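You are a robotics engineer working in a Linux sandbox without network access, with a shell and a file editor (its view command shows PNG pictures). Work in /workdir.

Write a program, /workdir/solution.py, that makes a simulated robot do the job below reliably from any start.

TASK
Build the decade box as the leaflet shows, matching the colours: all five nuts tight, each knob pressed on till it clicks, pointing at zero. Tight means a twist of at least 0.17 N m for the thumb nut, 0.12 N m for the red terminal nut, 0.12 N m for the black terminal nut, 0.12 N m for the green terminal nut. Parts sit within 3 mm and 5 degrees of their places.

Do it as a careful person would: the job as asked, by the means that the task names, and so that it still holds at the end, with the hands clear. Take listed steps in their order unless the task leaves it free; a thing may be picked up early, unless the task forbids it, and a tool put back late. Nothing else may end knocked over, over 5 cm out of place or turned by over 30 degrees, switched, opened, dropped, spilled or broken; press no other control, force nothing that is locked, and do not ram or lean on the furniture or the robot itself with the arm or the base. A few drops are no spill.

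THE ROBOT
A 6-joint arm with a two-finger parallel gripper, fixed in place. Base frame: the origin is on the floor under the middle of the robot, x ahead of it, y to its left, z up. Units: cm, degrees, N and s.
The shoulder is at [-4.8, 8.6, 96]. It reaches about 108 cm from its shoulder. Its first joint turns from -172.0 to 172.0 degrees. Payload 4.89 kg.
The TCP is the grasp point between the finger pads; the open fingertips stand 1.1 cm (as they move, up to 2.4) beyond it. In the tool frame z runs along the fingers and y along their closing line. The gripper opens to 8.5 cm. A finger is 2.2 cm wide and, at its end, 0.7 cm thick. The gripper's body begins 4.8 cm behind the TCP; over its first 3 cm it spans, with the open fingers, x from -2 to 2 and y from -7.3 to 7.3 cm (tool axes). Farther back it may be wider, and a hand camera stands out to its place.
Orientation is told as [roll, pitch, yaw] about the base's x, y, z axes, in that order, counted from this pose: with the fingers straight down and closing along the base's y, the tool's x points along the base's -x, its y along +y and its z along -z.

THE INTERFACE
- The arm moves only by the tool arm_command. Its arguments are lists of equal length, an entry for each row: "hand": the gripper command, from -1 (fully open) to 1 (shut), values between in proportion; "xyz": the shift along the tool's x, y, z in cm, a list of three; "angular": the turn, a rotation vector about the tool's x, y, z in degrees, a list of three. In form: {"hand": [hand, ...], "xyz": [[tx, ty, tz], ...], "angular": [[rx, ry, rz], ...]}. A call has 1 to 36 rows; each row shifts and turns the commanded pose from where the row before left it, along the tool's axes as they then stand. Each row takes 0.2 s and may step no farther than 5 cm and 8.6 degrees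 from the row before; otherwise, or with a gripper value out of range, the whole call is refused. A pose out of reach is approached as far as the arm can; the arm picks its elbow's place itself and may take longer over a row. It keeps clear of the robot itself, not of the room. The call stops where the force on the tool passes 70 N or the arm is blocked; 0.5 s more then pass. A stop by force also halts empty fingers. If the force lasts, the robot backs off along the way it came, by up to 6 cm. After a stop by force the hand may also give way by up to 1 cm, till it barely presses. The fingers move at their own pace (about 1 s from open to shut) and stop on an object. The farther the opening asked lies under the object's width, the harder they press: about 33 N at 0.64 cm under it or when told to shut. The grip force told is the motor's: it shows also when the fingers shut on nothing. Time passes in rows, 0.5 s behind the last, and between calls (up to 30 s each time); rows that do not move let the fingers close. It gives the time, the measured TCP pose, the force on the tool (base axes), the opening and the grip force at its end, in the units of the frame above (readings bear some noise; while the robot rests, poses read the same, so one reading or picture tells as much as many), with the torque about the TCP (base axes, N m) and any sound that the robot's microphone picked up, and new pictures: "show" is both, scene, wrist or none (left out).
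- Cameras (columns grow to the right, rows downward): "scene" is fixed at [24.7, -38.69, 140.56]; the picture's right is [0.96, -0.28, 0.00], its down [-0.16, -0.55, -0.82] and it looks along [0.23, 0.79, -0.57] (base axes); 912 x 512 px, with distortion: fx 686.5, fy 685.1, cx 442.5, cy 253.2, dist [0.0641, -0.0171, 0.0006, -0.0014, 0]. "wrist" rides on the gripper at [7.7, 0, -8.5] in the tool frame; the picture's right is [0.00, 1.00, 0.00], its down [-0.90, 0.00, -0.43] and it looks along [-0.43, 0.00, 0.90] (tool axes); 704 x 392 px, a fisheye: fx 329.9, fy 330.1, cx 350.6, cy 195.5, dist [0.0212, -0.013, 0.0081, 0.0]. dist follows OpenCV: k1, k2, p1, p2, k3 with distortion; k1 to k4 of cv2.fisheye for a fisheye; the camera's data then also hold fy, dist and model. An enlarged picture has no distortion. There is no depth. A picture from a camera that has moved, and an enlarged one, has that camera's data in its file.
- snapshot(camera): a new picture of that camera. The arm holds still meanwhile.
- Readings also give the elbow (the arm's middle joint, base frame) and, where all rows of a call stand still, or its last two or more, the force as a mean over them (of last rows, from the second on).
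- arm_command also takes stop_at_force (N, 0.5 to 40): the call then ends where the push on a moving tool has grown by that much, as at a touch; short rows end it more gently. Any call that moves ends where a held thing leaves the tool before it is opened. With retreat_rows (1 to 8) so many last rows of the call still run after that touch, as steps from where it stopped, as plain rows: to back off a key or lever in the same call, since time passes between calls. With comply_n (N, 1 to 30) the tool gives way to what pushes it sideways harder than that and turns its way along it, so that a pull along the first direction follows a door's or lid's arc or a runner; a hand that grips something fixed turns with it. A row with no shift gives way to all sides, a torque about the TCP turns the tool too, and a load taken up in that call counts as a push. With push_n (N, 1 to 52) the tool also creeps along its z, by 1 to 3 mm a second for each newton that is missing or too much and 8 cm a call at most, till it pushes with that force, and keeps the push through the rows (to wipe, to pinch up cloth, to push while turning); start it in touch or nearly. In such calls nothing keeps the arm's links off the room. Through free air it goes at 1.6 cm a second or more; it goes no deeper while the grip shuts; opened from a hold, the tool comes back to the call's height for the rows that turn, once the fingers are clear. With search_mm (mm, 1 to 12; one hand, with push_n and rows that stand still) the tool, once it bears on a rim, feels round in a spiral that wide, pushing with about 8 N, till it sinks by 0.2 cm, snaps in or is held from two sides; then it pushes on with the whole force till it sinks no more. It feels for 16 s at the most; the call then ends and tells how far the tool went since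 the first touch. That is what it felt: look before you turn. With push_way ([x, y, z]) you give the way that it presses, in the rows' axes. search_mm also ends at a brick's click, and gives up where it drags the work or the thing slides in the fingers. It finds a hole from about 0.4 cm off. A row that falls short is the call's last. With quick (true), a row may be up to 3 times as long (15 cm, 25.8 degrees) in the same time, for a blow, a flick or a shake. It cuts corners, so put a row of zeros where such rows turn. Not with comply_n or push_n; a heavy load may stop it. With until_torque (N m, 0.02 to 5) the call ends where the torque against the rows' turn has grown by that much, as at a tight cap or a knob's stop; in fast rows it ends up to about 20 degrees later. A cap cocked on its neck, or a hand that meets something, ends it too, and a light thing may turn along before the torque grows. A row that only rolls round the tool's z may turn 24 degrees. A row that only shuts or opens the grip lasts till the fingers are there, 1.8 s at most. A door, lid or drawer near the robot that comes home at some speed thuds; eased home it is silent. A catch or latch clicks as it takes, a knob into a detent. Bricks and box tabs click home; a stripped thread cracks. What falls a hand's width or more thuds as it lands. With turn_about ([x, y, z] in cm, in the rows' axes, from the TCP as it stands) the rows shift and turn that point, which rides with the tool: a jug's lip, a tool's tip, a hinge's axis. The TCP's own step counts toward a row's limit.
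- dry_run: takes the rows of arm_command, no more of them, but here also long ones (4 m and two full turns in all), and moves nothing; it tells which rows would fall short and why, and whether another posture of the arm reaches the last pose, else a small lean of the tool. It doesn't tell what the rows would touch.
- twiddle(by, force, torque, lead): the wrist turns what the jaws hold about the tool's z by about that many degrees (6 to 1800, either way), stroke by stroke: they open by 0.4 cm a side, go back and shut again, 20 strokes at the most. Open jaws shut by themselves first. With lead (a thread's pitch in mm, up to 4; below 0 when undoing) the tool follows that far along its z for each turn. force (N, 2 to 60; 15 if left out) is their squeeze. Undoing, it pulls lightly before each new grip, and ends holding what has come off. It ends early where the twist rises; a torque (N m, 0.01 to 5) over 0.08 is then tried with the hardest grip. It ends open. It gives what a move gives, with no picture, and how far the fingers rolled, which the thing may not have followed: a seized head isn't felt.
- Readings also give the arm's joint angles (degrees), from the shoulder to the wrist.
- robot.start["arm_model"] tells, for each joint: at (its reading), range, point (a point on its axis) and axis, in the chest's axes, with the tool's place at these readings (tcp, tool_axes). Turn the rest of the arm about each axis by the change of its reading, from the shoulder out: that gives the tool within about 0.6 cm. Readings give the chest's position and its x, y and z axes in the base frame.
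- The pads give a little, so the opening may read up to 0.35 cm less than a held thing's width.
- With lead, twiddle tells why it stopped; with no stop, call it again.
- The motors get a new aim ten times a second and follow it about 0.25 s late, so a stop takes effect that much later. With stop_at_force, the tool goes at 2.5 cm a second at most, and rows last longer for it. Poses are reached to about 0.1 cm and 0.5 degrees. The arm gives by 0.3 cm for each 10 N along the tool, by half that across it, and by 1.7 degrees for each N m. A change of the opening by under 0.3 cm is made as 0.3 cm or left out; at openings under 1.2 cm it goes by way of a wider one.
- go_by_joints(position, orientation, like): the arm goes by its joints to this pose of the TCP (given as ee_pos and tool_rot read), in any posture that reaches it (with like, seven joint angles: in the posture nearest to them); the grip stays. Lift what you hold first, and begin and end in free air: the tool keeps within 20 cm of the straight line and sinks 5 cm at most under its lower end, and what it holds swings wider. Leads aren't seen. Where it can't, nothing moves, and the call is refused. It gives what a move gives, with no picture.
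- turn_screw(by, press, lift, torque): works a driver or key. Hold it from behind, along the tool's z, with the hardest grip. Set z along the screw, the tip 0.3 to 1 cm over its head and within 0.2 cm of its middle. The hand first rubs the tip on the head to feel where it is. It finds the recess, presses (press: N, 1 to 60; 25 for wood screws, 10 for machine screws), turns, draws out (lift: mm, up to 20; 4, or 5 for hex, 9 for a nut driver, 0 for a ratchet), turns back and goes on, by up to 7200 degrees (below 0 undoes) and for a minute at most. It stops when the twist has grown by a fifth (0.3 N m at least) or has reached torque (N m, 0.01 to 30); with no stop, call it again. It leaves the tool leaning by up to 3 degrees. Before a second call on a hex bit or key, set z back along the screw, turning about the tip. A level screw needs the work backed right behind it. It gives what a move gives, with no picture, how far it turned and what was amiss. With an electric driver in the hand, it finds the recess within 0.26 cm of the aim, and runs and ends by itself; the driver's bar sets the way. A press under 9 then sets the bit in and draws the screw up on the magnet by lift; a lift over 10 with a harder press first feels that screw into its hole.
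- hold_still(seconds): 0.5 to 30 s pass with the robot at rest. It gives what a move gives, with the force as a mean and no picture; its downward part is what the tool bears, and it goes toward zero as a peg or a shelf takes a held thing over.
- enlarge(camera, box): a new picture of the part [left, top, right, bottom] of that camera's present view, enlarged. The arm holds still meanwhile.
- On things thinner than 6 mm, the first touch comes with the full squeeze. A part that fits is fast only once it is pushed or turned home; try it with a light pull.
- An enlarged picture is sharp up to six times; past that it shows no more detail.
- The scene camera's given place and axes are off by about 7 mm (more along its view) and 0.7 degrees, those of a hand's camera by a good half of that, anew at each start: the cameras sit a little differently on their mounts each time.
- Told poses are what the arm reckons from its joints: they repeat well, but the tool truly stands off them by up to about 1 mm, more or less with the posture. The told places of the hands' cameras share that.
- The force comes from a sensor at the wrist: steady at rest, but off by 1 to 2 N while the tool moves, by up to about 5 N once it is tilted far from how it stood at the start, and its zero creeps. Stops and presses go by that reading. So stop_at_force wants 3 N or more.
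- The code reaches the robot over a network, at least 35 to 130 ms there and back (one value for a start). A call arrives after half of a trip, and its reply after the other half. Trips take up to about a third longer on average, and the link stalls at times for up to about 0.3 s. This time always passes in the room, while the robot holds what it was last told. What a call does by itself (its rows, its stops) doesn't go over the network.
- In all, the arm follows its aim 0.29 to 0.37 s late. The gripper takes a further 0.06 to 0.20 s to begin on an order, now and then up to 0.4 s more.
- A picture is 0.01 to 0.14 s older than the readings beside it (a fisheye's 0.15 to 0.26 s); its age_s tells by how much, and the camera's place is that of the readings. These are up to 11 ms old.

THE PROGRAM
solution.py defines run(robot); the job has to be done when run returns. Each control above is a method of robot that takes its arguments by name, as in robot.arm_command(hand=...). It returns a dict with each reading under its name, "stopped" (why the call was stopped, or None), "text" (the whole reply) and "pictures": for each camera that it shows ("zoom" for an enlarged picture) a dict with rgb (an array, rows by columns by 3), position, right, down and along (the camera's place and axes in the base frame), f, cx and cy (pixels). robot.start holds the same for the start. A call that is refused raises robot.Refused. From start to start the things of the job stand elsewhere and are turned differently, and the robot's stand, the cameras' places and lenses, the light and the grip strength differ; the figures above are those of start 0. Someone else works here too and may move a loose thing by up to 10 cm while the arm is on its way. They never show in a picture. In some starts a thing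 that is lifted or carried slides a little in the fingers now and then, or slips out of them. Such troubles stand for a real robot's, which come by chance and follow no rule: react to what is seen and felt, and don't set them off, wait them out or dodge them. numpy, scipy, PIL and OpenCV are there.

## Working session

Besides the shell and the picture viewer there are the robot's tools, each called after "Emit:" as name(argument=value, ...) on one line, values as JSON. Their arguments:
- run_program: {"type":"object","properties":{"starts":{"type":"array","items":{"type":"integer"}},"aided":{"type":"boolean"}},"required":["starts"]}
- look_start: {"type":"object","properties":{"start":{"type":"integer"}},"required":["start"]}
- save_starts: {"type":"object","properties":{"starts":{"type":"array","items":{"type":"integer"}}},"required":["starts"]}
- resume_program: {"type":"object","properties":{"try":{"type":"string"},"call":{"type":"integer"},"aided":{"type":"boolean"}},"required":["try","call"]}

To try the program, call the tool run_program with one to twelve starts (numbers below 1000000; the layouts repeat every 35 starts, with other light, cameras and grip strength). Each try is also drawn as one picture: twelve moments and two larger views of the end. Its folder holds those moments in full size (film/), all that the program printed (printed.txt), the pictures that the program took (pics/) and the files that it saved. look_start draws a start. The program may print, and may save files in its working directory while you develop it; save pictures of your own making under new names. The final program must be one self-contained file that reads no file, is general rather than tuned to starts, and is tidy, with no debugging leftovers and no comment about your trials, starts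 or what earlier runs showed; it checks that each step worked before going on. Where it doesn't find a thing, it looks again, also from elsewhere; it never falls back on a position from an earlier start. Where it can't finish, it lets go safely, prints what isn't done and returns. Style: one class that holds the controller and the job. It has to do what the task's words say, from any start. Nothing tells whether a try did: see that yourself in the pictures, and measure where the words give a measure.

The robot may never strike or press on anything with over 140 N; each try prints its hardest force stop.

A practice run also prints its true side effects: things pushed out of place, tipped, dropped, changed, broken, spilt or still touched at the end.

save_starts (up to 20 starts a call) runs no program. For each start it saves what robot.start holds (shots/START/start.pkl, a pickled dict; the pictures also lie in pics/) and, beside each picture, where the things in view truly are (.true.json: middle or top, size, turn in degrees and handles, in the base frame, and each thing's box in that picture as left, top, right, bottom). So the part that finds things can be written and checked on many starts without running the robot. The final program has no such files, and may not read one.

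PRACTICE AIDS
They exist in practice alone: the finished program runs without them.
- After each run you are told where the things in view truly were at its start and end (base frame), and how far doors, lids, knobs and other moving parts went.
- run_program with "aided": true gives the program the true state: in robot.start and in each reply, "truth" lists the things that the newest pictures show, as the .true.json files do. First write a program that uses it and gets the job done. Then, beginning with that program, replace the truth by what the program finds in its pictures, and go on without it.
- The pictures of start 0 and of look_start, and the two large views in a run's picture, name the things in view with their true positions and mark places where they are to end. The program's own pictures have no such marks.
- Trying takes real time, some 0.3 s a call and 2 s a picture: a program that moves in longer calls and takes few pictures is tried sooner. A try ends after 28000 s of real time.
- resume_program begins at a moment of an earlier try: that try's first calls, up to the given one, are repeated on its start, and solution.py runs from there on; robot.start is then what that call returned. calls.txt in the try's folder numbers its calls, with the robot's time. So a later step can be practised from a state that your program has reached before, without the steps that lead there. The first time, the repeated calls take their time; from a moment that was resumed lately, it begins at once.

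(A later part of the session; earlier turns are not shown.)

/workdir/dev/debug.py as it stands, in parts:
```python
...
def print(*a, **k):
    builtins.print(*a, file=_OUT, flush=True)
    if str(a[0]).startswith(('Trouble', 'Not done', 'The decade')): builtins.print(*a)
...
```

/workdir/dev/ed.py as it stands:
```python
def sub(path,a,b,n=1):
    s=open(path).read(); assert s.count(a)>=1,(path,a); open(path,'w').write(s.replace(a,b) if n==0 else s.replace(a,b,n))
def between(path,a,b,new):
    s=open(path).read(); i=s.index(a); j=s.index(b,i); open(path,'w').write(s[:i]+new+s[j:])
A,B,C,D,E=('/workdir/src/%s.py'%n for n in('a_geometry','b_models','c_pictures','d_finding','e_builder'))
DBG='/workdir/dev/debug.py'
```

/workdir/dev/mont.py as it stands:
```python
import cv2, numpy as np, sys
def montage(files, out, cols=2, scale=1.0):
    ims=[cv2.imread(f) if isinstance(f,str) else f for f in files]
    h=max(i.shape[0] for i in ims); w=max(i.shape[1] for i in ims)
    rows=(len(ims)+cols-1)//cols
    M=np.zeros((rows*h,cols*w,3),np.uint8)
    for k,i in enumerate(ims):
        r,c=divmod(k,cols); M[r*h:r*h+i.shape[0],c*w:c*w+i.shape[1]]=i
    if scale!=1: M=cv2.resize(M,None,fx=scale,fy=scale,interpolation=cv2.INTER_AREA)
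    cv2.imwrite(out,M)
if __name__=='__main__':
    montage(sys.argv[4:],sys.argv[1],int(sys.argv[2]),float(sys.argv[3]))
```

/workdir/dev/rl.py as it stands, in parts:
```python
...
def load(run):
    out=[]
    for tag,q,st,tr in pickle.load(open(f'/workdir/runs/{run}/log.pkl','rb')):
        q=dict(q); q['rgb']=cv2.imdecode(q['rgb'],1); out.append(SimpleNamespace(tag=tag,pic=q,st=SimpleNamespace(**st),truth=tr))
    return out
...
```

Emit:
run_program(starts=[0,1,2,3,4,5,6,7,10,15,16,19], aided=true)

```text
start 0: the program ran to its end; ended at 1142 s after 489 calls; force stops 0; side effects: none; picture: runs/018_start0/film.png
truly, at the start (base frame, cm): steel case middle [64.7, 39.6, 77.3], turned -90.0 degrees; red switch deck middle [64.6, 60.1, 76.7], turned -29.0 degrees; yellow switch deck middle [37.7, 38.9, 76.7], turned -62.0 degrees; green switch deck middle [45.7, 57.9, 76.7], turned 26.0 degrees; blue switch deck middle [71.8, 55.7, 76.7], turned 153.0 degrees; dial panel middle [50.2, 40.1, 76.8], turned -92.0 degrees; red terminal collar middle [38.1, 23.6, 74.6], turned -117.0 degrees; black terminal collar middle [48.2, 25.9, 74.6], turned 51.0 degrees; green terminal collar middle [37.5, 30.9, 74.6], turned 41.0 degrees; thumb nut middle [75.9, 23.5, 74.8], turned 126.0 degrees; thumb nut middle [75.6, 15.3, 74.8], turned -77.0 degrees; red terminal nut middle [65.3, 21.5, 75.0], turned -167.0 degrees; black terminal nut middle [66.7, 6.0, 75.0], turned -116.0 degrees; green terminal nut middle [54.0, 16.0, 75.0], turned 54.0 degrees; red pointer knob middle [53.9, 64.1, 74.9], turned 125.0 degrees; yellow pointer knob middle [81.4, 66.2, 74.9], turned -65.0 degrees
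truly, at the end (base frame, cm): steel case middle [64.6, 39.6, 77.3], turned -90.0 degrees; dial panel middle [64.6, 39.6, 79.8], turned -89.0 degrees; red terminal collar middle [61.4, 43.8, 79.2], turned -116.0 degrees; black terminal collar middle [61.4, 39.5, 79.2], turned 52.0 degrees; green terminal collar middle [61.4, 35.3, 79.2], turned 42.0 degrees; thumb nut middle [60.9, 48.6, 79.4], turned 138.0 degrees; thumb nut middle [61.1, 30.4, 79.4], turned -69.0 degrees; red terminal nut middle [61.4, 43.8, 80.9], turned -152.0 degrees; black terminal nut middle [61.4, 39.6, 80.9], turned -107.0 degrees; green terminal nut middle [61.4, 35.4, 81.0], turned -1.0 degrees; red pointer knob middle [66.7, 46.5, 79.7], turned -89.0 degrees; yellow pointer knob middle [66.7, 41.9, 79.7], turned -89.0 degrees; green pointer knob middle [66.9, 37.3, 79.7], turned -89.0 degrees; blue pointer knob middle [66.8, 32.7, 79.7], turned -89.0 degrees; panel rest middle [50.2, 40.1, 74.7], turned -92.0 degrees; decade box leaflet middle [90.8, 39.1, 87.3], turned -88.0 degrees
Trouble: the red deck isn't where it was.
Trouble: the green terminal nut didn't come tight.
The decade box is built.

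start 1: the program ran to its end; ended at 1090 s after 478 calls; force stops 0; side effects: none; picture: runs/018_start1/film.png
truly, at the start (base frame, cm): steel case middle [74.5, 36.2, 77.3], turned -90.0 degrees; red switch deck middle [53.2, 52.8, 76.7], turned 30.0 degrees; yellow switch deck middle [49.2, 59.6, 76.7], turned -133.0 degrees; green switch deck middle [81.6, 53.2, 76.7], turned -118.0 degrees; blue switch deck middle [71.9, 53.5, 76.7], turned -92.0 degrees; dial panel middle [53.4, 36.3, 76.8], turned -105.0 degrees; red terminal collar middle [73.5, 13.4, 74.6], turned 129.0 degrees; black terminal collar middle [49.5, 12.0, 74.6], turned -9.0 degrees; green terminal collar middle [74.5, 19.3, 74.6], turned 178.0 degrees; thumb nut middle [69.8, 19.8, 74.8], turned -40.0 degrees; thumb nut middle [82.2, 8.7, 74.8], turned 92.0 degrees; red terminal nut middle [55.8, 18.0, 75.0], turned -53.0 degrees; black terminal nut middle [78.9, 15.3, 75.0], turned 57.0 degrees; green terminal nut middle [68.0, 7.3, 75.0], turned 6.0 degrees; red pointer knob middle [65.0, 56.8, 74.9], turned -80.0 degrees; yellow pointer knob middle [81.1, 59.7, 74.9], turned -167.0 degrees
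truly, at the end (base frame, cm): steel case middle [74.4, 36.2, 77.3], turned -90.0 degrees; dial panel middle [74.4, 36.3, 79.8], turned -90.0 degrees; red terminal collar middle [71.2, 40.4, 79.2], turned 159.0 degrees; black terminal collar middle [71.2, 36.2, 79.2], turned 20.0 degrees; green terminal collar middle [71.3, 32.0, 79.2], turned 176.0 degrees; thumb nut middle [70.8, 45.3, 79.4], turned -62.0 degrees; thumb nut middle [70.8, 27.1, 79.4], turned 129.0 degrees; red terminal nut middle [71.2, 40.4, 80.9], turned -33.0 degrees; black terminal nut middle [71.2, 36.2, 80.9], turned 36.0 degrees; green terminal nut middle [71.2, 32.0, 80.9], turned 18.0 degrees; red pointer knob middle [76.7, 43.1, 79.7], turned -90.0 degrees; yellow pointer knob middle [76.7, 38.6, 79.7], turned -91.0 degrees; green pointer knob middle [76.7, 33.9, 79.7], turned -92.0 degrees; blue pointer knob middle [76.7, 29.4, 79.7], turned -91.0 degrees; decade box leaflet middle [100.1, 39.5, 87.3], turned -98.0 degrees; panel rest middle [53.4, 36.3, 74.7], turned -105.0 degrees
Trouble: the fingers didn't close on the red terminal nut.
The decade box is built.

start 2: the program crashed; ended at 701 s after 323 calls; force stops 0; side effects: none; picture: runs/018_start2/film.png
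truly, at the start (base frame, cm): steel case middle [69.3, 37.5, 77.3], turned 102.0 degrees; red switch deck middle [46.4, 59.8, 76.7], turned 100.0 degrees; yellow switch deck middle [45.9, 51.7, 76.7], turned -12.0 degrees; green switch deck middle [59.3, 20.7, 76.7], turned -74.0 degrees; blue switch deck middle [57.2, 51.5, 76.7], turned -105.0 degrees; dial panel middle [53.7, 36.3, 76.8], turned -90.0 degrees; red terminal collar middle [78.2, 14.4, 74.6], turned -112.0 degrees; black terminal collar middle [43.7, 29.4, 74.6], turned 143.0 degrees; green terminal collar middle [77.2, 54.0, 74.6], turned 51.0 degrees; thumb nut middle [80.6, 30.4, 74.8], turned -92.0 degrees; thumb nut middle [74.1, 9.7, 74.8], turned -160.0 degrees; red terminal nut middle [50.0, 11.9, 75.0], turned -103.0 degrees; black terminal nut middle [66.0, 16.6, 75.0], turned 106.0 degrees; green terminal nut middle [57.8, 15.7, 75.0], turned 156.0 degrees; red pointer knob middle [64.0, 55.1, 74.9], turned 22.0 degrees; yellow pointer knob middle [83.4, 52.0, 74.9], turned 104.0 degrees
truly, at the end (base frame, cm): steel case middle [69.3, 37.5, 77.3], turned 102.0 degrees; red switch deck middle [68.9, 30.3, 77.4], turned 102.0 degrees; yellow switch deck middle [68.0, 34.9, 77.4], turned 103.0 degrees; green switch deck middle [67.0, 39.3, 77.4], turned 102.0 degrees; blue switch deck middle [66.0, 43.8, 77.4], turned 102.0 degrees; dial panel middle [69.3, 37.4, 79.8], turned 102.0 degrees; red terminal collar middle [73.3, 34.0, 79.2], turned -99.0 degrees; black terminal collar middle [72.4, 38.2, 79.2], turned 154.0 degrees; green terminal collar middle [71.5, 42.2, 79.2], turned 33.0 degrees; thumb nut middle [70.9, 47.1, 79.4], turned -101.0 degrees; thumb nut middle [74.7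, 29.4, 79.4], turned -162.0 degrees; red terminal nut middle [50.7, 10.0, 74.9], turned -161.0 degrees; black terminal nut middle [66.0, 16.6, 75.0], turned 106.0 degrees; green terminal nut middle [57.8, 15.7, 75.0], turned 156.0 degrees; red pointer knob middle [64.0, 55.1, 74.9], turned 22.0 degrees; yellow pointer knob middle [83.4, 52.0, 74.9], turned 104.0 degrees
Trouble: the white panel has shifted in the fingers.
Trouble: the red terminal nut slipped out of the fingers.
Trouble: the red terminal nut wasn't found.
Trouble: -1.1600000000000001 is not a number from -1 to 1.
Trouble: -1.1600000000000001 is not a number from -1 to 1.
Trouble: -1.1600000000000001 is not a number from -1 to 1.
Traceback (most recent call last):
  File "solution.py", line 1263, in run
    try: b.build()
         ~~~~~~~^^
  File "solution.py", line 1189, in build
    self.clear_hand()
    ~~~~~~~~~~~~~~~^^
  File "solution.py", line 1169, in clear_hand
    self.release()
    ~~~~~~~~~~~~^^
  File "solution.py", line 1019, in release
    self.grip(width + 0.7)
    ~~~~~~~~~^^^^^^^^^^^^^
  File "solution.py", line 743, in grip
    self.send([self.aim])
    ~~~~~~~~~^^^^^^^^^^^^
  File "solution.py", line 719, in send
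    self.note(self.robot.arm_command(
              ~~~~~~~~~~~~~~~~~~~~~~^
  File "solution.py", line 1218, in call
    r = getattr(s._r, name)(**k); s.n += 1; _CALLS.append((s.n, name, _S.tag, {a: v for a, v in k.items() if a not in ('xyz', 'angular', 'hand')}, {a: v for a, v in r.items() if a not in ('pictures', 'truth')}))
Refused: -1.1600000000000001 is not a number from -1 to 1

start 3: the program ran to its end; ended at 1192 s after 538 calls; force stops 0; side effects: none; picture: runs/018_start3/film.png
truly, at the start (base frame, cm): steel case middle [65.6, 57.1, 77.3], turned 98.0 degrees; red switch deck middle [45.9, 79.3, 76.7], turned 66.0 degrees; yellow switch deck middle [38.1, 68.6, 76.7], turned -157.0 degrees; green switch deck middle [68.6, 79.8, 76.7], turned -2.0 degrees; blue switch deck middle [38.4, 57.9, 76.7], turned -48.0 degrees; dial panel middle [50.3, 54.7, 76.8], turned -86.0 degrees; red terminal collar middle [59.1, 37.9, 74.6], turned 138.0 degrees; black terminal collar middle [39.8, 39.6, 74.6], turned 27.0 degrees; green terminal collar middle [53.9, 23.1, 74.6], turned -75.0 degrees; thumb nut middle [63.7, 39.6, 74.8], turned -125.0 degrees; thumb nut middle [74.7, 36.5, 74.8], turned -176.0 degrees; red terminal nut middle [47.0, 38.3, 75.0], turned 113.0 degrees; black terminal nut middle [62.0, 32.8, 75.0], turned -28.0 degrees; green terminal nut middle [52.3, 37.0, 75.0], turned -27.0 degrees; red pointer knob middle [51.8, 75.2, 74.9], turned -169.0 degrees; yellow pointer knob middle [75.9, 67.9, 74.9], turned 54.0 degrees
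truly, at the end (base frame, cm): steel case middle [65.7, 57.0, 77.3], turned 98.0 degrees; dial panel middle [65.7, 57.1, 79.8], turned 98.0 degrees; red terminal collar middle [69.4, 53.2, 79.2], turned 145.0 degrees; black terminal collar middle [68.9, 57.4, 79.2], turned 35.0 degrees; green terminal collar middle [68.3, 61.6, 79.2], turned -37.0 degrees; thumb nut middle [70.5, 48.5, 79.4], turned -133.0 degrees; thumb nut middle [68.1, 66.5, 79.4], turned 169.0 degrees; red terminal nut middle [69.4, 53.3, 80.9], turned 100.0 degrees; black terminal nut middle [68.9, 57.5, 80.9], turned -35.0 degrees; green terminal nut middle [68.3, 61.6, 80.9], turned -36.0 degrees; red pointer knob middle [64.5, 49.9, 79.7], turned 96.0 degrees; yellow pointer knob middle [63.9, 54.5, 79.7], turned 98.0 degrees; green pointer knob middle [63.2, 59.1, 79.7], turned 97.0 degrees; blue pointer knob middle [62.6, 63.6, 79.7], turned 97.0 degrees; panel rest middle [50.3, 54.7, 74.7], turned -86.0 degrees; yellow banana plug middle [55.8, 86.1, 74.7], turned -90.0 degrees
Trouble: the red deck isn't where it was.
Trouble: the green deck wouldn't go onto its place.
The decade box is built.

start 4: the program ran to its end; ended at 1257 s after 523 calls; force stops 0; side effects: none; picture: runs/018_start4/film.png
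truly, at the start (base frame, cm): steel case middle [68.5, 54.2, 77.3], turned -89.0 degrees; red switch deck middle [80.1, 67.4, 76.7], turned -168.0 degrees; yellow switch deck middle [54.6, 68.5, 76.7], turned -128.0 degrees; green switch deck middle [80.7, 75.5, 76.7], turned 18.0 degrees; blue switch deck middle [53.0, 75.3, 76.7], turned -57.0 degrees; dial panel middle [53.3, 50.5, 76.8], turned -92.0 degrees; red terminal collar middle [60.4, 29.5, 74.6], turned 79.0 degrees; black terminal collar middle [75.7, 26.1, 74.6], turned -30.0 degrees; green terminal collar middle [79.7, 21.8, 74.6], turned -64.0 degrees; thumb nut middle [81.7, 41.3, 74.8], turned -123.0 degrees; thumb nut middle [69.5, 34.0, 74.8], turned 36.0 degrees; red terminal nut middle [50.2, 31.8, 75.0], turned -161.0 degrees; black terminal nut middle [64.2, 38.6, 75.0], turned 55.0 degrees; green terminal nut middle [54.7, 31.3, 75.0], turned 163.0 degrees; red pointer knob middle [61.0, 74.4, 74.9], turned 81.0 degrees; yellow pointer knob middle [71.9, 71.1, 74.9], turned -134.0 degrees
truly, at the end (base frame, cm): steel case middle [68.3, 54.1, 77.3], turned -89.0 degrees; blue switch deck middle [70.3, 47.3, 77.4], turned -90.0 degrees; dial panel middle [68.4, 54.1, 79.8], turned -89.0 degrees; black terminal collar middle [65.2, 54.1, 79.2], turned 1.0 degrees; green terminal collar middle [65.2, 49.8, 79.2], turned -33.0 degrees; thumb nut middle [64.9, 45.0, 79.4], turned -146.0 degrees; red terminal nut middle [65.1, 58.3, 80.9], turned -176.0 degrees; black terminal nut middle [65.1, 54.1, 80.9], turned 40.0 degrees; green terminal nut middle [65.2, 49.9, 80.9], turned 146.0 degrees; red pointer knob middle [70.5, 61.1, 79.7], turned -88.0 degrees; yellow pointer knob middle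 [70.5, 56.4, 79.7], turned -89.0 degrees; green pointer knob middle [70.6, 51.9, 79.7], turned -89.0 degrees; blue pointer knob middle [67.5, 82.3, 74.9], turned -22.0 degrees; yellow banana plug middle [60.8, 81.1, 74.7], turned -90.0 degrees; yellow banana plug middle [60.8, 85.7, 74.7], turned -90.0 degrees; red banana plug middle [60.8, 90.9, 74.7], turned -90.0 degrees
Trouble: the fingers didn't close on the red collar.
Trouble: the hand met something on its way to the blue knob.
Trouble: the hand met something on its way to the blue knob.
Trouble: the hand met something on its way to the blue knob.
Trouble: the hand met something on its way to the blue knob.
Trouble: the hand met something on its way to the blue knob.
Not done: blue knob.

start 5: the program ran to its end; ended at 1071 s after 479 calls; force stops 0; side effects: none; picture: runs/018_start5/film.png
truly, at the start (base frame, cm): steel case middle [67.9, 51.4, 77.3], turned -81.0 degrees; red switch deck middle [79.1, 58.9, 76.7], turned -90.0 degrees; yellow switch deck middle [42.3, 48.5, 76.7], turned -25.0 degrees; green switch deck middle [71.4, 75.1, 76.7], turned -7.0 degrees; blue switch deck middle [46.6, 75.2, 76.7], turned 71.0 degrees; dial panel middle [52.6, 49.9, 76.8], turned -87.0 degrees; red terminal collar middle [57.9, 33.4, 74.6], turned -150.0 degrees; black terminal collar middle [79.7, 47.0, 74.6], turned -40.0 degrees; green terminal collar middle [68.3, 24.2, 74.6], turned 108.0 degrees; thumb nut middle [77.7, 35.7, 74.8], turned 59.0 degrees; thumb nut middle [69.8, 36.7, 74.8], turned -77.0 degrees; red terminal nut middle [57.6, 27.7, 75.0], turned -71.0 degrees; black terminal nut middle [71.4, 31.6, 75.0], turned -180.0 degrees; green terminal nut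 middle [63.8, 29.3, 75.0], turned 88.0 degrees; red pointer knob middle [59.5, 74.9, 74.9], turned 36.0 degrees; yellow pointer knob middle [69.7, 67.6, 74.9], turned 121.0 degrees
truly, at the end (base frame, cm): steel case middle [67.8, 51.4, 77.3], turned -81.0 degrees; dial panel middle [67.8, 51.3, 79.8], turned -81.0 degrees; red terminal collar middle [63.9, 55.1, 79.2], turned -140.0 degrees; black terminal collar middle [64.7, 50.9, 79.2], turned -30.0 degrees; green terminal collar middle [65.3, 46.7, 79.2], turned 118.0 degrees; thumb nut middle [62.8, 59.8, 79.4], turned 49.0 degrees; thumb nut middle [65.7, 41.8, 79.4], turned -56.0 degrees; red terminal nut middle [64.0, 55.0, 80.9], turned -80.0 degrees; black terminal nut middle [64.6, 50.9, 80.9], turned 173.0 degrees; green terminal nut middle [65.3, 46.7, 80.9], turned 81.0 degrees; red pointer knob middle [68.9, 58.5, 79.7], turned -80.0 degrees; yellow pointer knob middle [69.6, 54.0, 79.7], turned -82.0 degrees; green pointer knob middle [70.4, 49.5, 79.7], turned -82.0 degrees; blue pointer knob middle [71.1, 45.0, 79.7], turned -82.0 degrees; panel rest middle [52.6, 49.9, 74.7], turned -87.0 degrees; decade box leaflet middle [95.1, 53.5, 87.3], turned -82.0 degrees
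The decade box is built.

start 6: the program ran to its end; ended at 1028 s after 430 calls; force stops 0; side effects: none; picture: runs/018_start6/film.png
truly, at the start (base frame, cm): steel case middle [65.4, 44.5, 77.3], turned -95.0 degrees; red switch deck middle [53.1, 70.0, 76.7], turned 139.0 degrees; yellow switch deck middle [40.5, 68.2, 76.7], turned -179.0 degrees; green switch deck middle [76.8, 51.6, 76.7], turned 143.0 degrees; blue switch deck middle [61.0, 59.8, 76.7], turned -112.0 degrees; dial panel middle [49.5, 51.4, 76.8], turned -88.0 degrees; red terminal collar middle [53.0, 30.4, 74.6], turned 22.0 degrees; black terminal collar middle [49.9, 36.2, 74.6], turned 92.0 degrees; green terminal collar middle [36.7, 45.2, 74.6], turned 111.0 degrees; thumb nut middle [76.2, 31.3, 74.8], turned 122.0 degrees; thumb nut middle [71.9, 21.2, 74.8], turned 22.0 degrees; red terminal nut middle [52.2, 24.8, 75.0], turned 142.0 degrees; black terminal nut middle [67.5, 22.9, 75.0], turned 27.0 degrees; green terminal nut middle [48.9, 15.9, 75.0], turned 79.0 degrees; red pointer knob middle [47.3, 70.7, 74.9], turned 92.0 degrees; yellow pointer knob middle [70.9, 58.9, 74.9], turned 169.0 degrees
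truly, at the end (base frame, cm): steel case middle [65.3, 44.6, 77.3], turned -95.0 degrees; dial panel middle [65.3, 44.6, 79.8], turned -95.0 degrees; red terminal collar middle [62.5, 49.1, 79.2], turned 47.0 degrees; black terminal collar middle [62.1, 44.9, 79.2], turned 87.0 degrees; green terminal collar middle [61.7, 40.7, 79.2], turned 105.0 degrees; thumb nut middle [62.5, 53.9, 79.4], turned 128.0 degrees; thumb nut middle [60.9, 35.8, 79.4], turned -1.0 degrees; red terminal nut middle [62.5, 49.0, 80.9], turned 149.0 degrees; black terminal nut middle [62.1, 44.8, 80.9], turned 33.0 degrees; green terminal nut middle [61.7, 40.7, 80.9], turned 55.0 degrees; red pointer knob middle [68.1, 51.2, 79.7], turned -95.0 degrees; yellow pointer knob middle [67.7, 46.7, 79.7], turned -95.0 degrees; green pointer knob middle [67.3, 42.1, 79.7], turned -96.0 degrees; blue pointer knob middle [66.9, 37.5, 79.7], turned -97.0 degrees; decade box leaflet middle [91.7, 45.8, 87.3], turned -86.0 degrees; panel rest middle [49.5, 51.4, 74.7], turned -88.0 degrees
The decade box is built.

start 7: the program ran to its end; ended at 1149 s after 456 calls; force stops 0; side effects: none; picture: runs/018_start7/film.png
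truly, at the start (base frame, cm): steel case middle [72.6, -25.8, 77.3], turned -133.0 degrees; red switch deck middle [83.0, -12.1, 76.7], turned -109.0 degrees; yellow switch deck middle [75.9, -0.8, 76.7], turned -148.0 degrees; green switch deck middle [81.8, 1.8, 76.7], turned -148.0 degrees; blue switch deck middle [91.3, -20.0, 76.7], turned -136.0 degrees; dial panel middle [63.4, -9.6, 76.8], turned -130.0 degrees; red terminal collar middle [56.2, -31.2, 74.6], turned -121.0 degrees; black terminal collar middle [49.0, -32.8, 74.6], turned -122.0 degrees; green terminal collar middle [45.1, -41.4, 74.6], turned -178.0 degrees; thumb nut middle [75.5, -36.8, 74.8], turned -106.0 degrees; thumb nut middle [67.3, -41.0, 74.8], turned 28.0 degrees; red terminal nut middle [53.7, -28.1, 75.0], turned -160.0 degrees; black terminal nut middle [58.4, -35.1, 75.0], turned -154.0 degrees; green terminal nut middle [56.2, -24.5, 75.0], turned -65.0 degrees; red pointer knob middle [74.1, 11.1, 74.9], turned 40.0 degrees; yellow pointer knob middle [94.3, -9.1, 74.9], turned -7.0 degrees
truly, at the end (base frame, cm): steel case middle [72.5, -25.7, 77.3], turned -133.0 degrees; dial panel middle [72.5, -25.7, 79.8], turned -133.0 degrees; red terminal collar middle [73.0, -20.5, 79.2], turned -104.0 degrees; black terminal collar middle [70.1, -23.6, 79.2], turned -106.0 degrees; green terminal collar middle [67.3, -26.7, 79.2], turned -131.0 degrees; thumb nut middle [63.7, -29.9, 79.4], turned -144.0 degrees; thumb nut middle [76.1, -16.6, 79.4], turned -34.0 degrees; red terminal nut middle [73.0, -20.5, 80.9], turned -162.0 degrees; black terminal nut middle [70.2, -23.6, 80.9], turned -156.0 degrees; green terminal nut middle [67.3, -26.6, 80.9], turned -97.0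 degrees; red pointer knob middle [78.8, -22.2, 79.7], turned -133.0 degrees; yellow pointer knob middle [75.7, -25.6, 79.7], turned -132.0 degrees; green pointer knob middle [72.6, -28.9, 79.7], turned -132.0 degrees; blue pointer knob middle [69.4, -32.3, 79.7], turned -132.0 degrees; decade box leaflet middle [96.0, -35.5, 87.3], turned -136.0 degrees; panel rest middle [63.4, -9.6, 74.7], turned -130.0 degrees
Trouble: the green deck isn't where it was.
The decade box is built.

start 10: the program crashed; ended at 123 s after 47 calls; force stops 0; side effects: none; picture: runs/018_start10/film.png
truly, at the start (base frame, cm): steel case middle [79.5, 41.2, 77.3], turned -90.0 degrees; red switch deck middle [89.9, 51.3, 76.7], turned -46.0 degrees; yellow switch deck middle [61.8, 56.4, 76.7], turned -106.0 degrees; green switch deck middle [52.7, 65.0, 76.7], turned 56.0 degrees; blue switch deck middle [84.0, 57.6, 76.7], turned -41.0 degrees; dial panel middle [62.3, 41.5, 76.8], turned -85.0 degrees; red terminal collar middle [54.5, 56.8, 74.6], turned 51.0 degrees; black terminal collar middle [51.0, 48.8, 74.6], turned 161.0 degrees; green terminal collar middle [68.3, 25.7, 74.6], turned -164.0 degrees; thumb nut middle [81.6, 22.9, 74.8], turned -136.0 degrees; thumb nut middle [72.1, 20.1, 74.8], turned -73.0 degrees; red terminal nut middle [77.2, 15.8, 75.0], turned -129.0 degrees; black terminal nut middle [84.1, 13.7, 75.0], turned -118.0 degrees; green terminal nut middle [64.6, 22.2, 75.0], turned 7.0 degrees; red pointer knob middle [71.2, 56.2, 74.9], turned 10.0 degrees; yellow pointer knob middle [91.6, 62.4, 74.9], turned -151.0 degrees
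truly, at the end (base frame, cm): steel case middle [79.5, 41.2, 77.3], turned -90.0 degrees; red switch deck middle [89.9, 21.4, 75.4], turned 118.0 degrees; yellow switch deck middle [61.8, 56.4, 76.7], turned -106.0 degrees; green switch deck middle [52.7, 65.0, 76.7], turned 56.0 degrees; blue switch deck middle [84.0, 57.6, 76.7], turned -41.0 degrees; dial panel middle [62.3, 41.5, 76.8], turned -85.0 degrees; red terminal collar middle [54.5, 56.8, 74.6], turned 51.0 degrees; black terminal collar middle [51.0, 48.8, 74.6], turned 161.0 degrees; green terminal collar middle [68.3, 25.7, 74.6], turned -164.0 degrees; thumb nut middle [81.6, 22.9, 74.8], turned -136.0 degrees; thumb nut middle [72.1, 20.1, 74.8], turned -73.0 degrees; red terminal nut middle [77.2, 15.8, 75.0], turned -129.0 degrees; black terminal nut middle [84.1, 13.7, 75.0], turned -118.0 degrees; green terminal nut middle [64.6, 22.2, 75.0], turned 7.0 degrees; red pointer knob middle [71.2, 56.2, 74.9], turned 10.0 degrees; yellow pointer knob middle [91.6, 62.4, 74.9], turned -151.0 degrees
Trouble: the red deck slipped out of the fingers.
Trouble: the red deck wasn't found.
Trouble: -1.1576470588235295 is not a number from -1 to 1.
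Trouble: -1.1576470588235295 is not a number from -1 to 1.
Trouble: -1.1576470588235295 is not a number from -1 to 1.
Traceback (most recent call last):
  File "solution.py", line 1263, in run
    try: b.build()
         ~~~~~~~^^
  File "solution.py", line 1189, in build
    self.clear_hand()
    ~~~~~~~~~~~~~~~^^
  File "solution.py", line 1169, in clear_hand
    self.release()
    ~~~~~~~~~~~~^^
  File "solution.py", line 1019, in release
    self.grip(width + 0.7)
    ~~~~~~~~~^^^^^^^^^^^^^
  File "solution.py", line 743, in grip
    self.send([self.aim])
    ~~~~~~~~~^^^^^^^^^^^^
  File "solution.py", line 719, in send
    self.note(self.robot.arm_command(
              ~~~~~~~~~~~~~~~~~~~~~~^
  File "solution.py", line 1218, in call
    r = getattr(s._r, name)(**k); s.n += 1; _CALLS.append((s.n, name, _S.tag, {a: v for a, v in k.items() if a not in ('xyz', 'angular', 'hand')}, {a: v for a, v in r.items() if a not in ('pictures', 'truth')}))
Refused: -1.1576470588235295 is not a number from -1 to 1

start 15: the program ran to its end; ended at 1084 s after 460 calls; force stops 0; side effects: none; picture: runs/018_start15/film.png
truly, at the start (base frame, cm): steel case middle [67.6, 44.6, 77.3], turned 84.0 degrees; red switch deck middle [78.3, 43.1, 76.7], turned -48.0 degrees; yellow switch deck middle [58.5, 61.3, 76.7], turned -4.0 degrees; green switch deck middle [43.2, 52.7, 76.7], turned -77.0 degrees; blue switch deck middle [77.5, 60.8, 76.7], turned 2.0 degrees; dial panel middle [53.0, 46.2, 76.8], turned -90.0 degrees; red terminal collar middle [79.2, 16.5, 74.6], turned -72.0 degrees; black terminal collar middle [46.1, 67.5, 74.6], turned -174.0 degrees; green terminal collar middle [52.7, 28.9, 74.6], turned -66.0 degrees; thumb nut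 middle [74.2, 26.9, 74.8], turned 128.0 degrees; thumb nut middle [84.0, 17.7, 74.8], turned -23.0 degrees; red terminal nut middle [42.3, 18.5, 75.0], turned -101.0 degrees; black terminal nut middle [67.1, 24.0, 75.0], turned 120.0 degrees; green terminal nut middle [55.2, 20.4, 75.0], turned 87.0 degrees; red pointer knob middle [56.0, 66.3, 74.9], turned 15.0 degrees; yellow pointer knob middle [79.1, 54.1, 74.9], turned 67.0 degrees
truly, at the end (base frame, cm): steel case middle [67.6, 44.6, 77.3], turned 84.0 degrees; dial panel middle [67.6, 44.6, 79.8], turned 83.0 degrees; red terminal collar middle [70.3, 40.0, 79.2], turned -47.0 degrees; black terminal collar middle [70.7, 44.3, 79.2], turned 151.0 degrees; green terminal collar middle [71.2, 48.5, 79.2], turned -42.0 degrees; thumb nut middle [72.2, 53.3, 79.4], turned 76.0 degrees; thumb nut middle [70.1, 35.2, 79.4], turned -18.0 degrees; red terminal nut middle [70.3, 40.1, 80.9], turned -97.0 degrees; black terminal nut middle [70.7, 44.3, 80.9], turned 66.0 degrees; green terminal nut middle [71.2, 48.4, 80.9], turned 92.0 degrees; red pointer knob middle [64.6, 38.1, 79.7], turned 82.0 degrees; yellow pointer knob middle [65.1, 42.6, 79.7], turned 84.0 degrees; green pointer knob middle [65.7, 47.2, 79.7], turned 83.0 degrees; blue pointer knob middle [66.2, 51.8, 79.7], turned 82.0 degrees; panel rest middle [53.0, 46.2, 74.7], turned -90.0 degrees; decade box leaflet middle [93.6, 49.3, 87.3], turned -95.0 degrees
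Trouble: the yellow deck isn't where it was.
The decade box is built.

start 16: the program ran to its end; ended at 1154 s after 501 calls; force stops 0; side effects: none; picture: runs/018_start16/film.png
truly, at the start (base frame, cm): steel case middle [78.9, 42.5, 77.3], turned -91.0 degrees; red switch deck middle [77.0, 73.7, 76.7], turned 109.0 degrees; yellow switch deck middle [62.1, 53.7, 76.7], turned 161.0 degrees; green switch deck middle [68.4, 53.4, 76.7], turned -120.0 degrees; blue switch deck middle [54.6, 53.2, 76.7], turned -179.0 degrees; dial panel middle [63.0, 34.3, 76.8], turned -84.0 degrees; red terminal collar middle [52.1, 45.3, 74.6], turned 115.0 degrees; black terminal collar middle [81.8, 26.7, 74.6], turned -15.0 degrees; green terminal collar middle [86.5, 16.7, 74.6], turned -115.0 degrees; thumb nut middle [88.5, 32.2, 74.8], turned 44.0 degrees; thumb nut middle [84.3, 22.3, 74.8], turned -132.0 degrees; red terminal nut middle [52.3, 25.1, 75.0], turned -90.0 degrees; black terminal nut middle [77.8, 27.2, 75.0], turned 86.0 degrees; green terminal nut middle [79.1, 17.1, 75.0], turned -40.0 degrees; red pointer knob middle [67.6, 60.6, 74.9], turned -83.0 degrees; yellow pointer knob middle [82.6, 63.1, 74.9], turned -92.0 degrees
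truly, at the end (base frame, cm): steel case middle [78.8, 42.6, 77.3], turned -91.0 degrees; dial panel middle [78.8, 42.5, 79.8], turned -90.0 degrees; red terminal collar middle [75.7, 46.8, 79.2], turned 115.0 degrees; black terminal collar middle [75.5, 42.6, 79.2], turned -16.0 degrees; green terminal collar middle [75.6, 38.4, 79.2], turned -85.0 degrees; thumb nut middle [75.1, 33.5, 79.4], turned 22.0 degrees; thumb nut middle [75.3, 51.7, 79.4], turned -120.0 degrees; red terminal nut middle [75.6, 46.8, 80.9], turned -110.0 degrees; black terminal nut middle [75.6, 42.6, 80.9], turned 64.0 degrees; green terminal nut middle [75.5, 38.4, 80.9], turned -57.0 degrees; red pointer knob middle [81.0, 49.5, 79.7], turned -90.0 degrees; yellow pointer knob middle [80.9, 44.8, 79.7], turned -90.0 degrees; green pointer knob middle [80.9, 40.3, 79.7], turned -91.0 degrees; blue pointer knob middle [80.9, 35.7, 79.7], turned -90.0 degrees; panel rest middle [63.0, 34.3, 74.7], turned -84.0 degrees; decade box leaflet middle [105.5, 44.9, 87.3], turned -99.0 degrees
Trouble: the fingers didn't close on the red deck.
Trouble: the fingers didn't close on the red deck.
The decade box is built.

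start 19: the program ran to its end; ended at 1104 s after 495 calls; force stops 0; side effects: none; picture: runs/018_start19/film.png
truly, at the start (base frame, cm): steel case middle [76.9, 40.0, 77.3], turned -96.0 degrees; red switch deck middle [69.7, 59.5, 76.7], turned 87.0 degrees; yellow switch deck middle [76.7, 71.7, 76.7], turned 98.0 degrees; green switch deck middle [80.2, 55.9, 76.7], turned -133.0 degrees; blue switch deck middle [53.9, 42.4, 76.7], turned 173.0 degrees; dial panel middle [63.0, 41.2, 76.8], turned -90.0 degrees; red terminal collar middle [85.3, 19.8, 74.6], turned 61.0 degrees; black terminal collar middle [77.6, 11.3, 74.6], turned 65.0 degrees; green terminal collar middle [64.7, 24.1, 74.6], turned 28.0 degrees; thumb nut middle [77.8, 24.2, 74.8], turned -160.0 degrees; thumb nut middle [96.3, 16.1, 74.8], turned 86.0 degrees; red terminal nut middle [56.7, 19.1, 75.0], turned -85.0 degrees; black terminal nut middle [76.8, 20.0, 75.0], turned -19.0 degrees; green terminal nut middle [66.6, 13.6, 75.0], turned 39.0 degrees; red pointer knob middle [59.7, 56.0, 74.9], turned 164.0 degrees; yellow pointer knob middle [85.9, 59.5, 74.9], turned -136.0 degrees
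truly, at the end (base frame, cm): steel case middle [76.7, 40.0, 77.3], turned -96.0 degrees; dial panel middle [76.9, 40.1, 79.8], turned -96.0 degrees; red terminal collar middle [74.0, 44.6, 79.2], turned 133.0 degrees; black terminal collar middle [73.6, 40.4, 79.2], turned 88.0 degrees; green terminal collar middle [73.1, 36.2, 79.2], turned 19.0 degrees; thumb nut middle [74.1, 49.5, 79.4], turned 176.0 degrees; thumb nut middle [72.2, 31.4, 79.4], turned 27.0 degrees; red terminal nut middle [74.0, 44.6, 80.9], turned -84.0 degrees; black terminal nut middle [73.6, 40.4, 80.9], turned -57.0 degrees; green terminal nut middle [73.1, 36.2, 80.9], turned 39.0 degrees; red pointer knob middle [79.7, 46.7, 79.7], turned -96.0 degrees; yellow pointer knob middle [79.2, 42.1, 79.7], turned -96.0 degrees; green pointer knob middle [78.7, 37.5, 79.7], turned -96.0 degrees; blue pointer knob middle [78.2, 33.0, 79.7], turned -97.0 degrees; panel rest middle [63.0, 41.2, 74.7], turned -90.0 degrees; decade box leaflet middle [103.3, 41.5, 87.3], turned -95.0 degrees
Trouble: the fingers didn't close on the red collar.
The decade box is built.
```

```bash
cd /workdir
for k in 0 1 3 4 7 15 16 19; do echo "== $k"; grep -B6 -m2 "Trouble" runs/018_start$k/debug.txt | grep -v "^install\|^  pick\|^--" | cut -c1-170; done
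```

```text
== 0
      fit measure_loose 11 [-0.017 -0.004  0.   ] [ 0.    0.   -2.58] share 0.68 376
      fit measure_loose 11 [-0.014 -0.001  0.   ] [ 0.    0.   16.26] share 0.95 389
      fit measure_loose 11 [-0. -0.  0.] [ 0.    0.   -0.01] share 0.97 385
      TRUE red switch deck [64.6, 60.1, 76.7] -29.0 0 [74.0, 79.3]
    grasp [64.744 60.413 78.88 ] yaw 60 lean 0 crowd 0.00 stretch 73.5 roll -23 0.1s
      fit measure_loose 12 [0. 0. 0.] [ 0.  0. -0.] share 0.00 262
Trouble: the red deck isn't where it was.
    #375 arm_command t 836.6 [61.48, 35.35, 83.55] [0.0, -0.1, 96.2] F [0.6, -0.6, 0.3] Tz -0.01 w 1.76 g 33.1   stopped in row 5: the torque grew by the amount asked; th
  tighten green terminal nut t 836.6 #375
    #376 twiddle t 856.3 [61.44, 35.36, 83.47] [0.2, -0.1, -83.9] F [0.9, -0.2, 0.7] Tz 0.01 w 2.77 g 0.1  360.0 
    #377 twiddle t 883.9 [61.42, 35.4, 83.42] [0.2, 0.1, -83.8] F [0.9, -0.3, 0.5] Tz -0.01 w 2.77 g 0.1  360.0 
    #378 twiddle t 911.4 [61.45, 35.4, 83.4] [0.0, -0.4, -83.9] F [0.7, -0.4, 0.5] Tz 0.03 w 2.77 g 0.2  360.0 
    #379 twiddle t 938.5 [61.46, 35.36, 83.37] [-0.3, -0.5, -83.9] F [1.0, -0.2, 0.4] Tz 0.01 w 2.77 g 0.0  360.0 
Trouble: the green terminal nut didn't come tight.
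== 1
      TRUE green terminal collar [71.3, 32.0, 79.2] 176.0 0 [78.6, 79.8]
    grasp [55.387 17.834 77.105] yaw -70 lean 0 crowd 0.00 stretch 41.1 roll 75 0.1s
      fit measure_loose 77 [ 0.026 -0.067  0.   ] [0. 0. 0.] share 0.90 125
      TRUE red terminal nut [55.8, 18.0, 75.0] -53.0 0 [74.0, 76.1]
Trouble: the fingers didn't close on the red terminal nut.
== 3
      fit measure_loose 11 [0. 0. 0.] [0. 0. 0.] share 0.00 380
      fit measure_loose 11 [0. 0. 0.] [ 0.  0. -0.] share 0.00 349
      fit measure_loose 11 [ 0. -0.  0.] [ 0.  0. -0.] share 0.00 375
      fit measure_loose 11 [0.006 0.011 0.   ] [0.   0.   0.04] share 0.00 380
      fit measure_loose 11 [0. 0. 0.] [0. 0. 0.] share 0.00 346
      fit measure_loose 11 [0. 0. 0.] [0. 0. 0.] share 0.00 341
Trouble: the red deck isn't where it was.
    settled [ 0.004 -0.003  0.008] [ 0.12 -0.1   0.05] t 234.6
    #114 arm_command t 236.4 [63.24, 59.12, 80.11] [0.2, -0.9, 43.2] F [0.1, -0.3, 0.2] Tz 0.01 w 2.16 g 28.2   stopped in row 6: the force on the tool changed by as much
    settled [ 0.039  0.003 -0.05 ] [ 0.12 -0.1   0.05] t 238.1
    #116 arm_command t 239.8 [63.09, 59.17, 80.11] [0.2, -0.9, 43.2] F [0.4, -0.4, 1.1] Tz 0.01 w 2.16 g 29.1   stopped in row 6: the force on the tool changed by as much
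    settled [-0.008  0.064 -0.02 ] [ 0.12 -0.1   0.05] t 246.5
    #121 arm_command t 248.0 [63.22, 58.95, 80.12] [0.1, -0.9, 43.2] F [0.3, -0.8, 0.4] Tz 0.01 w 2.16 g 29.2   stopped in row 5: the force on the tool changed by as much
Trouble: the green deck wouldn't go onto its place.
== 4
      TRUE thumb nut [64.7, 63.2, 79.4] 48.0 0 [78.6, 80.2]
    grasp [60.414 29.375 76.8  ] yaw -80 lean 0 crowd 0.00 stretch 50.6 roll 96 0.1s
      fit measure_loose 58 [ 0.036 -0.05   0.   ] [0. 0. 0.] share 0.92 117
      TRUE red terminal collar [60.4, 29.5, 74.6] 79.0 0 [74.0, 75.2]
Trouble: the fingers didn't close on the red collar.
      fit measure_loose 128 [0.034 0.05  0.   ] [0.  0.  6.6] share 0.82 188
      fit measure_loose 128 [0.046 0.04  0.   ] [0.   0.   6.89] share 0.83 186
      fit measure_loose 128 [ 0. -0.  0.] [0.   0.   0.01] share 0.95 186
    grasp [66.366 81.845 76.955] yaw -160 lean 50 crowd 6.06 stretch 79.5 roll -159 0.1s
      fit measure_loose 129 [ 0.022 -0.037  0.   ] [ 0.    0.   -0.02] share 0.98 203
    #464 arm_command t 1078.5 [66.29, 81.81, 82.76] [-0.2, 50.2, -160.3] F [-0.6, -0.9, 0.3] Tz 0.03 w 3.68 g 0.0   stopped in row 28: the force on the tool changed by as
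Trouble: the hand met something on its way to the blue knob.
== 7
      fit measure_loose 23 [-0.  0.  0.] [0. 0. 0.] share 0.00 381
      fit measure_loose 23 [ 0. -0.  0.] [0. 0. 0.] share 0.00 411
      fit measure_loose 23 [0. 0. 0.] [0. 0. 0.] share 0.00 357
      fit measure_loose 23 [0. 0. 0.] [ 0.  0. -0.] share 0.00 356
      fit measure_loose 23 [0. 0. 0.] [0. 0. 0.] share 0.00 349
      fit measure_loose 23 [0. 0. 0.] [0. 0. 0.] share 0.00 345
Trouble: the green deck isn't where it was.
== 15
      fit measure_loose 17 [ 0.037 -0.012  0.   ] [ 0.    0.   -2.09] share 0.66 339
      fit measure_loose 17 [ 0.031 -0.02   0.   ] [ 0.    0.   11.47] share 0.95 342
      fit measure_loose 17 [-0. -0.  0.] [0.   0.   0.01] share 0.95 342
      TRUE yellow switch deck [58.5, 61.3, 76.7] -4.0 0 [74.0, 79.3]
    grasp [58.513 61.731 78.849] yaw -60 lean 0 crowd 0.00 stretch 70.3 roll 100 0.3s
      fit measure_loose 18 [0. 0. 0.] [0. 0. 0.] share 0.00 250
Trouble: the yellow deck isn't where it was.
== 16
      fit measure_loose 11 [-0.005 -0.047  0.   ] [0.   0.   4.09] share 0.90 265
      fit measure_loose 11 [-0.    -0.001  0.   ] [0.   0.   0.02] share 0.90 267
      TRUE red switch deck [77.0, 73.7, 76.7] 109.0 0 [74.0, 79.3]
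    grasp [75.31  73.352 78.714] yaw -170 lean 60 crowd 0.10 stretch 79.3 roll -160 0.1s
      fit measure_loose 12 [-0.003 -0.009  0.   ] [ 0.    0.   -0.04] share 0.92 315
      TRUE red switch deck [77.0, 73.7, 76.7] 109.0 0 [74.0, 79.3]
Trouble: the fingers didn't close on the red deck.
      fit measure_loose 19 [-0.022 -0.029  0.   ] [0.   0.   4.76] share 0.90 267
      fit measure_loose 19 [ 0.    -0.001  0.   ] [0. 0. 0.] share 0.91 266
      TRUE red switch deck [76.9, 74.1, 76.7] 110.0 0 [74.0, 79.3]
    grasp [75.233 73.728 78.714] yaw -170 lean 60 crowd 0.07 stretch 79.5 roll -160 0.1s
      fit measure_loose 20 [-0.007 -0.082  0.   ] [0.   0.   0.01] share 0.92 310
      TRUE red switch deck [76.9, 74.1, 76.7] 110.0 0 [74.0, 79.3]
Trouble: the fingers didn't close on the red deck.
== 19
      TRUE thumb nut [72.2, 31.3, 79.4] 27.0 0 [78.6, 80.2]
    grasp [85.06  19.63  76.813] yaw -130 lean 0 crowd 0.00 stretch 70.5 roll 134 0.1s
      fit measure_loose 58 [-0.001  0.048  0.   ] [0. 0. 0.] share 0.96 116
      TRUE red terminal collar [85.3, 19.8, 74.6] 61.0 0 [74.0, 75.2]
Trouble: the fingers didn't close on the red collar.
```

```bash
cd /workdir && cat > dev/_a.py <<'EOF'
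import pickle,sys,re
def calls(k,run='018'): return pickle.load(open(f'runs/{run}_start{k}/calls.pkl','rb'))
def show(C,a,b):
    for n,name,tag,kw,r in C:
        if a<=n<=b and 'ee_pos' in r: print('  ',n,name[:5],tag,r['time'],r['ee_pos'],r['tool_rot'],'F',r['ft_force'],'T',r['torque'],'w',r['gripper_width'],'g',r['grip_force'],r.get('heard',''),(r['stopped'] or '')[:50])
for k in (1,4,19,16):
    C=calls(k); txt=open(f'runs/018_start{k}/debug.txt').read()
    for m in re.finditer(r"Trouble: the fingers didn't close.*\n  survey  t \S+ #(\d+)",txt):
        n=int(m.group(1)); print(k,m.group(0)[:60].split('\n')[0]); show(C,n-5,n-2)
        print(re.findall(r'TRUE red.*|held .*',txt[m.end():])[:3])
EOF
python3 dev/_a.py; for k in 0 1 2 3 4 5 6 7 15 16 19; do echo "$k $(grep -h "^    held" runs/018_start$k/debug.txt | sed 's/.*\] w //' | awk '{printf "%s ",$1} END{print "g",$3}')"; done
```

```text
1 Trouble: the fingers didn't close on the red terminal nut.
   262 arm_c pick 576.2 [55.7, 17.93, 78.65] [-0.1, -0.1, -69.8] F [0.3, 0.2, 0.0] T [-0.02, 0.01, 0.0] w 3.0 g 0.1  
   263 arm_c pick 578.0 [55.72, 17.93, 77.09] [-0.1, -0.1, -70.3] F [0.1, 0.1, 0.1] T [-0.02, -0.01, 0.0] w 3.0 g 0.0  
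   264 arm_c pick 579.5 [55.72, 17.93, 77.09] [-0.1, -0.1, -70.3] F [0.0, 0.2, 0.0] T [-0.02, -0.03, 0.01] w 0.0 g 19.9  
   265 arm_c pick 580.9 [55.72, 17.93, 77.09] [-0.1, -0.1, -70.3] F [0.0, 0.1, 0.1] T [-0.01, -0.04, 0.0] w 3.0 g 0.2  
['TRUE red terminal nut [49.2, 13.2, 75.0] -43.0 0 [74.0, 76.1]', 'held [0.035 0.    3.132] w 1.79 g 24.5', 'TRUE red terminal nut [73.0, 40.0, 83.3] -14.0 1 [82.2, 84.3]']
4 Trouble: the fingers didn't close on the red collar.
   204 arm_c pick 472.2 [60.35, 29.52, 78.36] [-0.1, -0.1, -80.1] F [-0.1, 0.0, -0.2] T [0.02, 0.02, 0.02] w 3.08 g 0.1  
   205 arm_c pick 474.1 [60.33, 29.53, 76.8] [-0.1, -0.1, -80.1] F [-0.9, -0.2, -0.1] T [0.05, -0.1, 0.01] w 3.08 g 0.2  
   206 arm_c pick 475.4 [60.33, 29.53, 76.81] [0.0, -0.1, -80.1] F [-0.7, 0.0, -0.3] T [0.02, -0.07, 0.02] w 0.0 g 23.3  
   207 arm_c pick 476.7 [60.33, 29.53, 76.81] [0.0, -0.1, -80.1] F [-0.6, -0.2, -0.2] T [0.04, -0.05, 0.01] w 3.08 g 0.0  
['TRUE red terminal collar [57.7, 22.1, 74.6] 51.0 0 [74.0, 75.2]', 'held [ 0.007 -0.     2.748] w 1.89 g 28.5', 'TRUE red terminal collar [67.1, 58.2, 83.0] 82.0 1 [82.4, 83.6]']
19 Trouble: the fingers didn't close on the red collar.
   206 arm_c pick 471.2 [85.33, 19.92, 78.45] [0.2, 0.2, -130.1] F [0.5, 1.3, 0.8] T [-0.22, 0.06, 0.02] w 3.04 g 0.1  
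   207 arm_c pick 473.1 [85.23, 19.84, 76.82] [-0.4, -0.2, -130.1] F [0.3, 0.8, 0.3] T [-0.11, 0.04, 0.03] w 3.04 g 0.1  
   208 arm_c pick 474.3 [85.23, 19.84, 76.82] [-0.4, -0.2, -130.1] F [0.8, 1.0, 0.5] T [-0.14, 0.1, 0.04] w 0.0 g 25.7  
   209 arm_c pick 475.7 [85.23, 19.84, 76.82] [-0.4, -0.2, -130.1] F [0.4, 0.8, 0.4] T [-0.12, 0.04, 0.04] w 3.08 g 0.0  
['TRUE red terminal collar [78.9, 13.8, 74.6] 110.0 0 [74.0, 75.2]', 'held [-0.    -0.     2.715] w 1.88 g 31.9', 'TRUE red terminal collar [74.2, 42.4, 82.8] 132.0 0 [82.2, 83.4]']
16 Trouble: the fingers didn't close on the red deck.
   20 arm_c pick 57.5 [75.37, 73.37, 80.38] [0.1, 60.0, -170.0] F [2.1, -0.9, 0.6] T [0.03, 0.28, 0.11] w 3.34 g 0.0  
   21 arm_c pick 59.4 [75.24, 73.64, 80.03] [-0.9, 60.7, -170.8] F [2.3, -0.9, 0.9] T [0.02, 0.3, 0.11] w 3.34 g 0.1  
   22 arm_c pick 60.9 [75.27, 73.66, 80.22] [-1.3, 61.1, -171.0] F [2.6, -1.1, 0.3] T [0.03, 0.25, 0.14] w 0.61 g 22.5  
   23 arm_c pick 62.1 [75.19, 73.72, 80.1] [-1.5, 60.8, -171.0] F [2.3, -1.0, 0.5] T [0.04, 0.26, 0.13] w 3.38 g 0.1  
['TRUE red switch deck [76.9, 74.1, 76.7] 110.0 0 [74.0, 79.3]', 'TRUE red switch deck [76.9, 74.1, 76.7] 110.0 0 [74.0, 79.3]', 'TRUE red switch deck [76.9, 74.4, 76.7] 111.0 0 [74.0, 79.3]']
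16 Trouble: the fingers didn't close on the red deck.
   36 arm_c pick 107.5 [75.15, 73.69, 80.3] [-0.1, 60.0, -170.2] F [2.1, -0.5, 0.7] T [0.0, 0.28, 0.07] w 3.38 g 0.0  
   37 arm_c pick 109.4 [75.21, 73.98, 79.62] [-0.4, 60.4, -170.3] F [2.1, -1.3, 0.7] T [0.05, 0.26, 0.16] w 3.38 g 0.1  
   38 arm_c pick 110.9 [75.16, 74.02, 79.67] [-0.4, 60.7, -170.2] F [3.1, -1.3, 1.6] T [0.0, 0.16, 0.08] w 0.61 g 22.1  
   39 arm_c pick 112.8 [75.17, 74.06, 79.74] [-0.6, 60.8, -170.4] F [2.2, -0.8, -0.1] T [0.04, 0.17, 0.09] w 3.38 g 0.1  
['TRUE red switch deck [76.9, 74.4, 76.7] 111.0 0 [74.0, 79.3]', 'TRUE red switch deck [76.9, 74.4, 76.7] 111.0 0 [74.0, 79.3]', 'held [-3.91   0.     3.872] w 2.13 g 23.6']
0 2.15 2.18 2.18 2.18 2.15 0.59 2.42 2.42 1.87 1.87 1.87 1.79 1.79 1.79 2.5 2.5 2.5 2.5 2.5 g 32.6
1 2.18 2.15 2.18 2.15 2.15 0.59 2.38 2.38 1.87 1.87 1.87 1.79 1.79 1.79 2.46 2.5 2.5 2.5 2.46 g 25.1
2 2.21 2.16 2.21 2.21 0.59 0.59 2.41 2.41 1.88 1.88 1.88 1.76 g 39.8
3 2.2 2.16 2.2 2.16 2.2 2.16 0.59 2.4 2.4 1.87 1.87 1.87 1.8 1.76 1.8 2.44 2.44 2.49 2.49 2.49 2.49 g 29.0
4 2.16 2.2 2.16 2.16 2.2 2.16 0.6 2.41 2.37 1.89 1.85 1.89 1.79 1.76 1.76 2.44 2.44 2.44 2.48 2.44 g 28.5
5 2.2 2.2 2.2 2.16 2.16 2.16 0.6 2.4 2.36 1.88 1.88 1.92 1.8 1.76 1.76 2.48 2.44 2.48 2.48 2.48 2.44 g 29.6
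6 2.18 2.15 2.15 2.15 0.59 2.38 2.38 1.87 1.87 1.87 1.79 1.79 1.79 2.5 2.5 2.5 2.5 g 20.5
7 2.21 2.18 2.21 2.21 0.61 2.41 2.41 1.84 1.87 1.87 1.77 1.8 1.77 2.45 2.48 2.48 2.48 2.48 g 22.1
15 2.2 2.2 2.2 2.16 2.16 0.6 2.37 2.37 1.89 1.89 1.89 1.76 1.79 1.76 2.48 2.48 2.48 2.48 g 28.0
16 2.13 2.2 2.17 2.2 2.17 0.61 2.36 2.36 1.86 1.94 1.86 1.75 1.79 1.79 2.47 2.47 2.47 2.47 2.43 2.43 g 23.9
19 2.2 2.2 2.2 2.12 2.16 2.16 0.6 2.36 2.36 1.88 1.88 1.88 1.76 1.8 1.76 2.48 2.48 2.48 2.48 2.44 2.48 g 31.4
```

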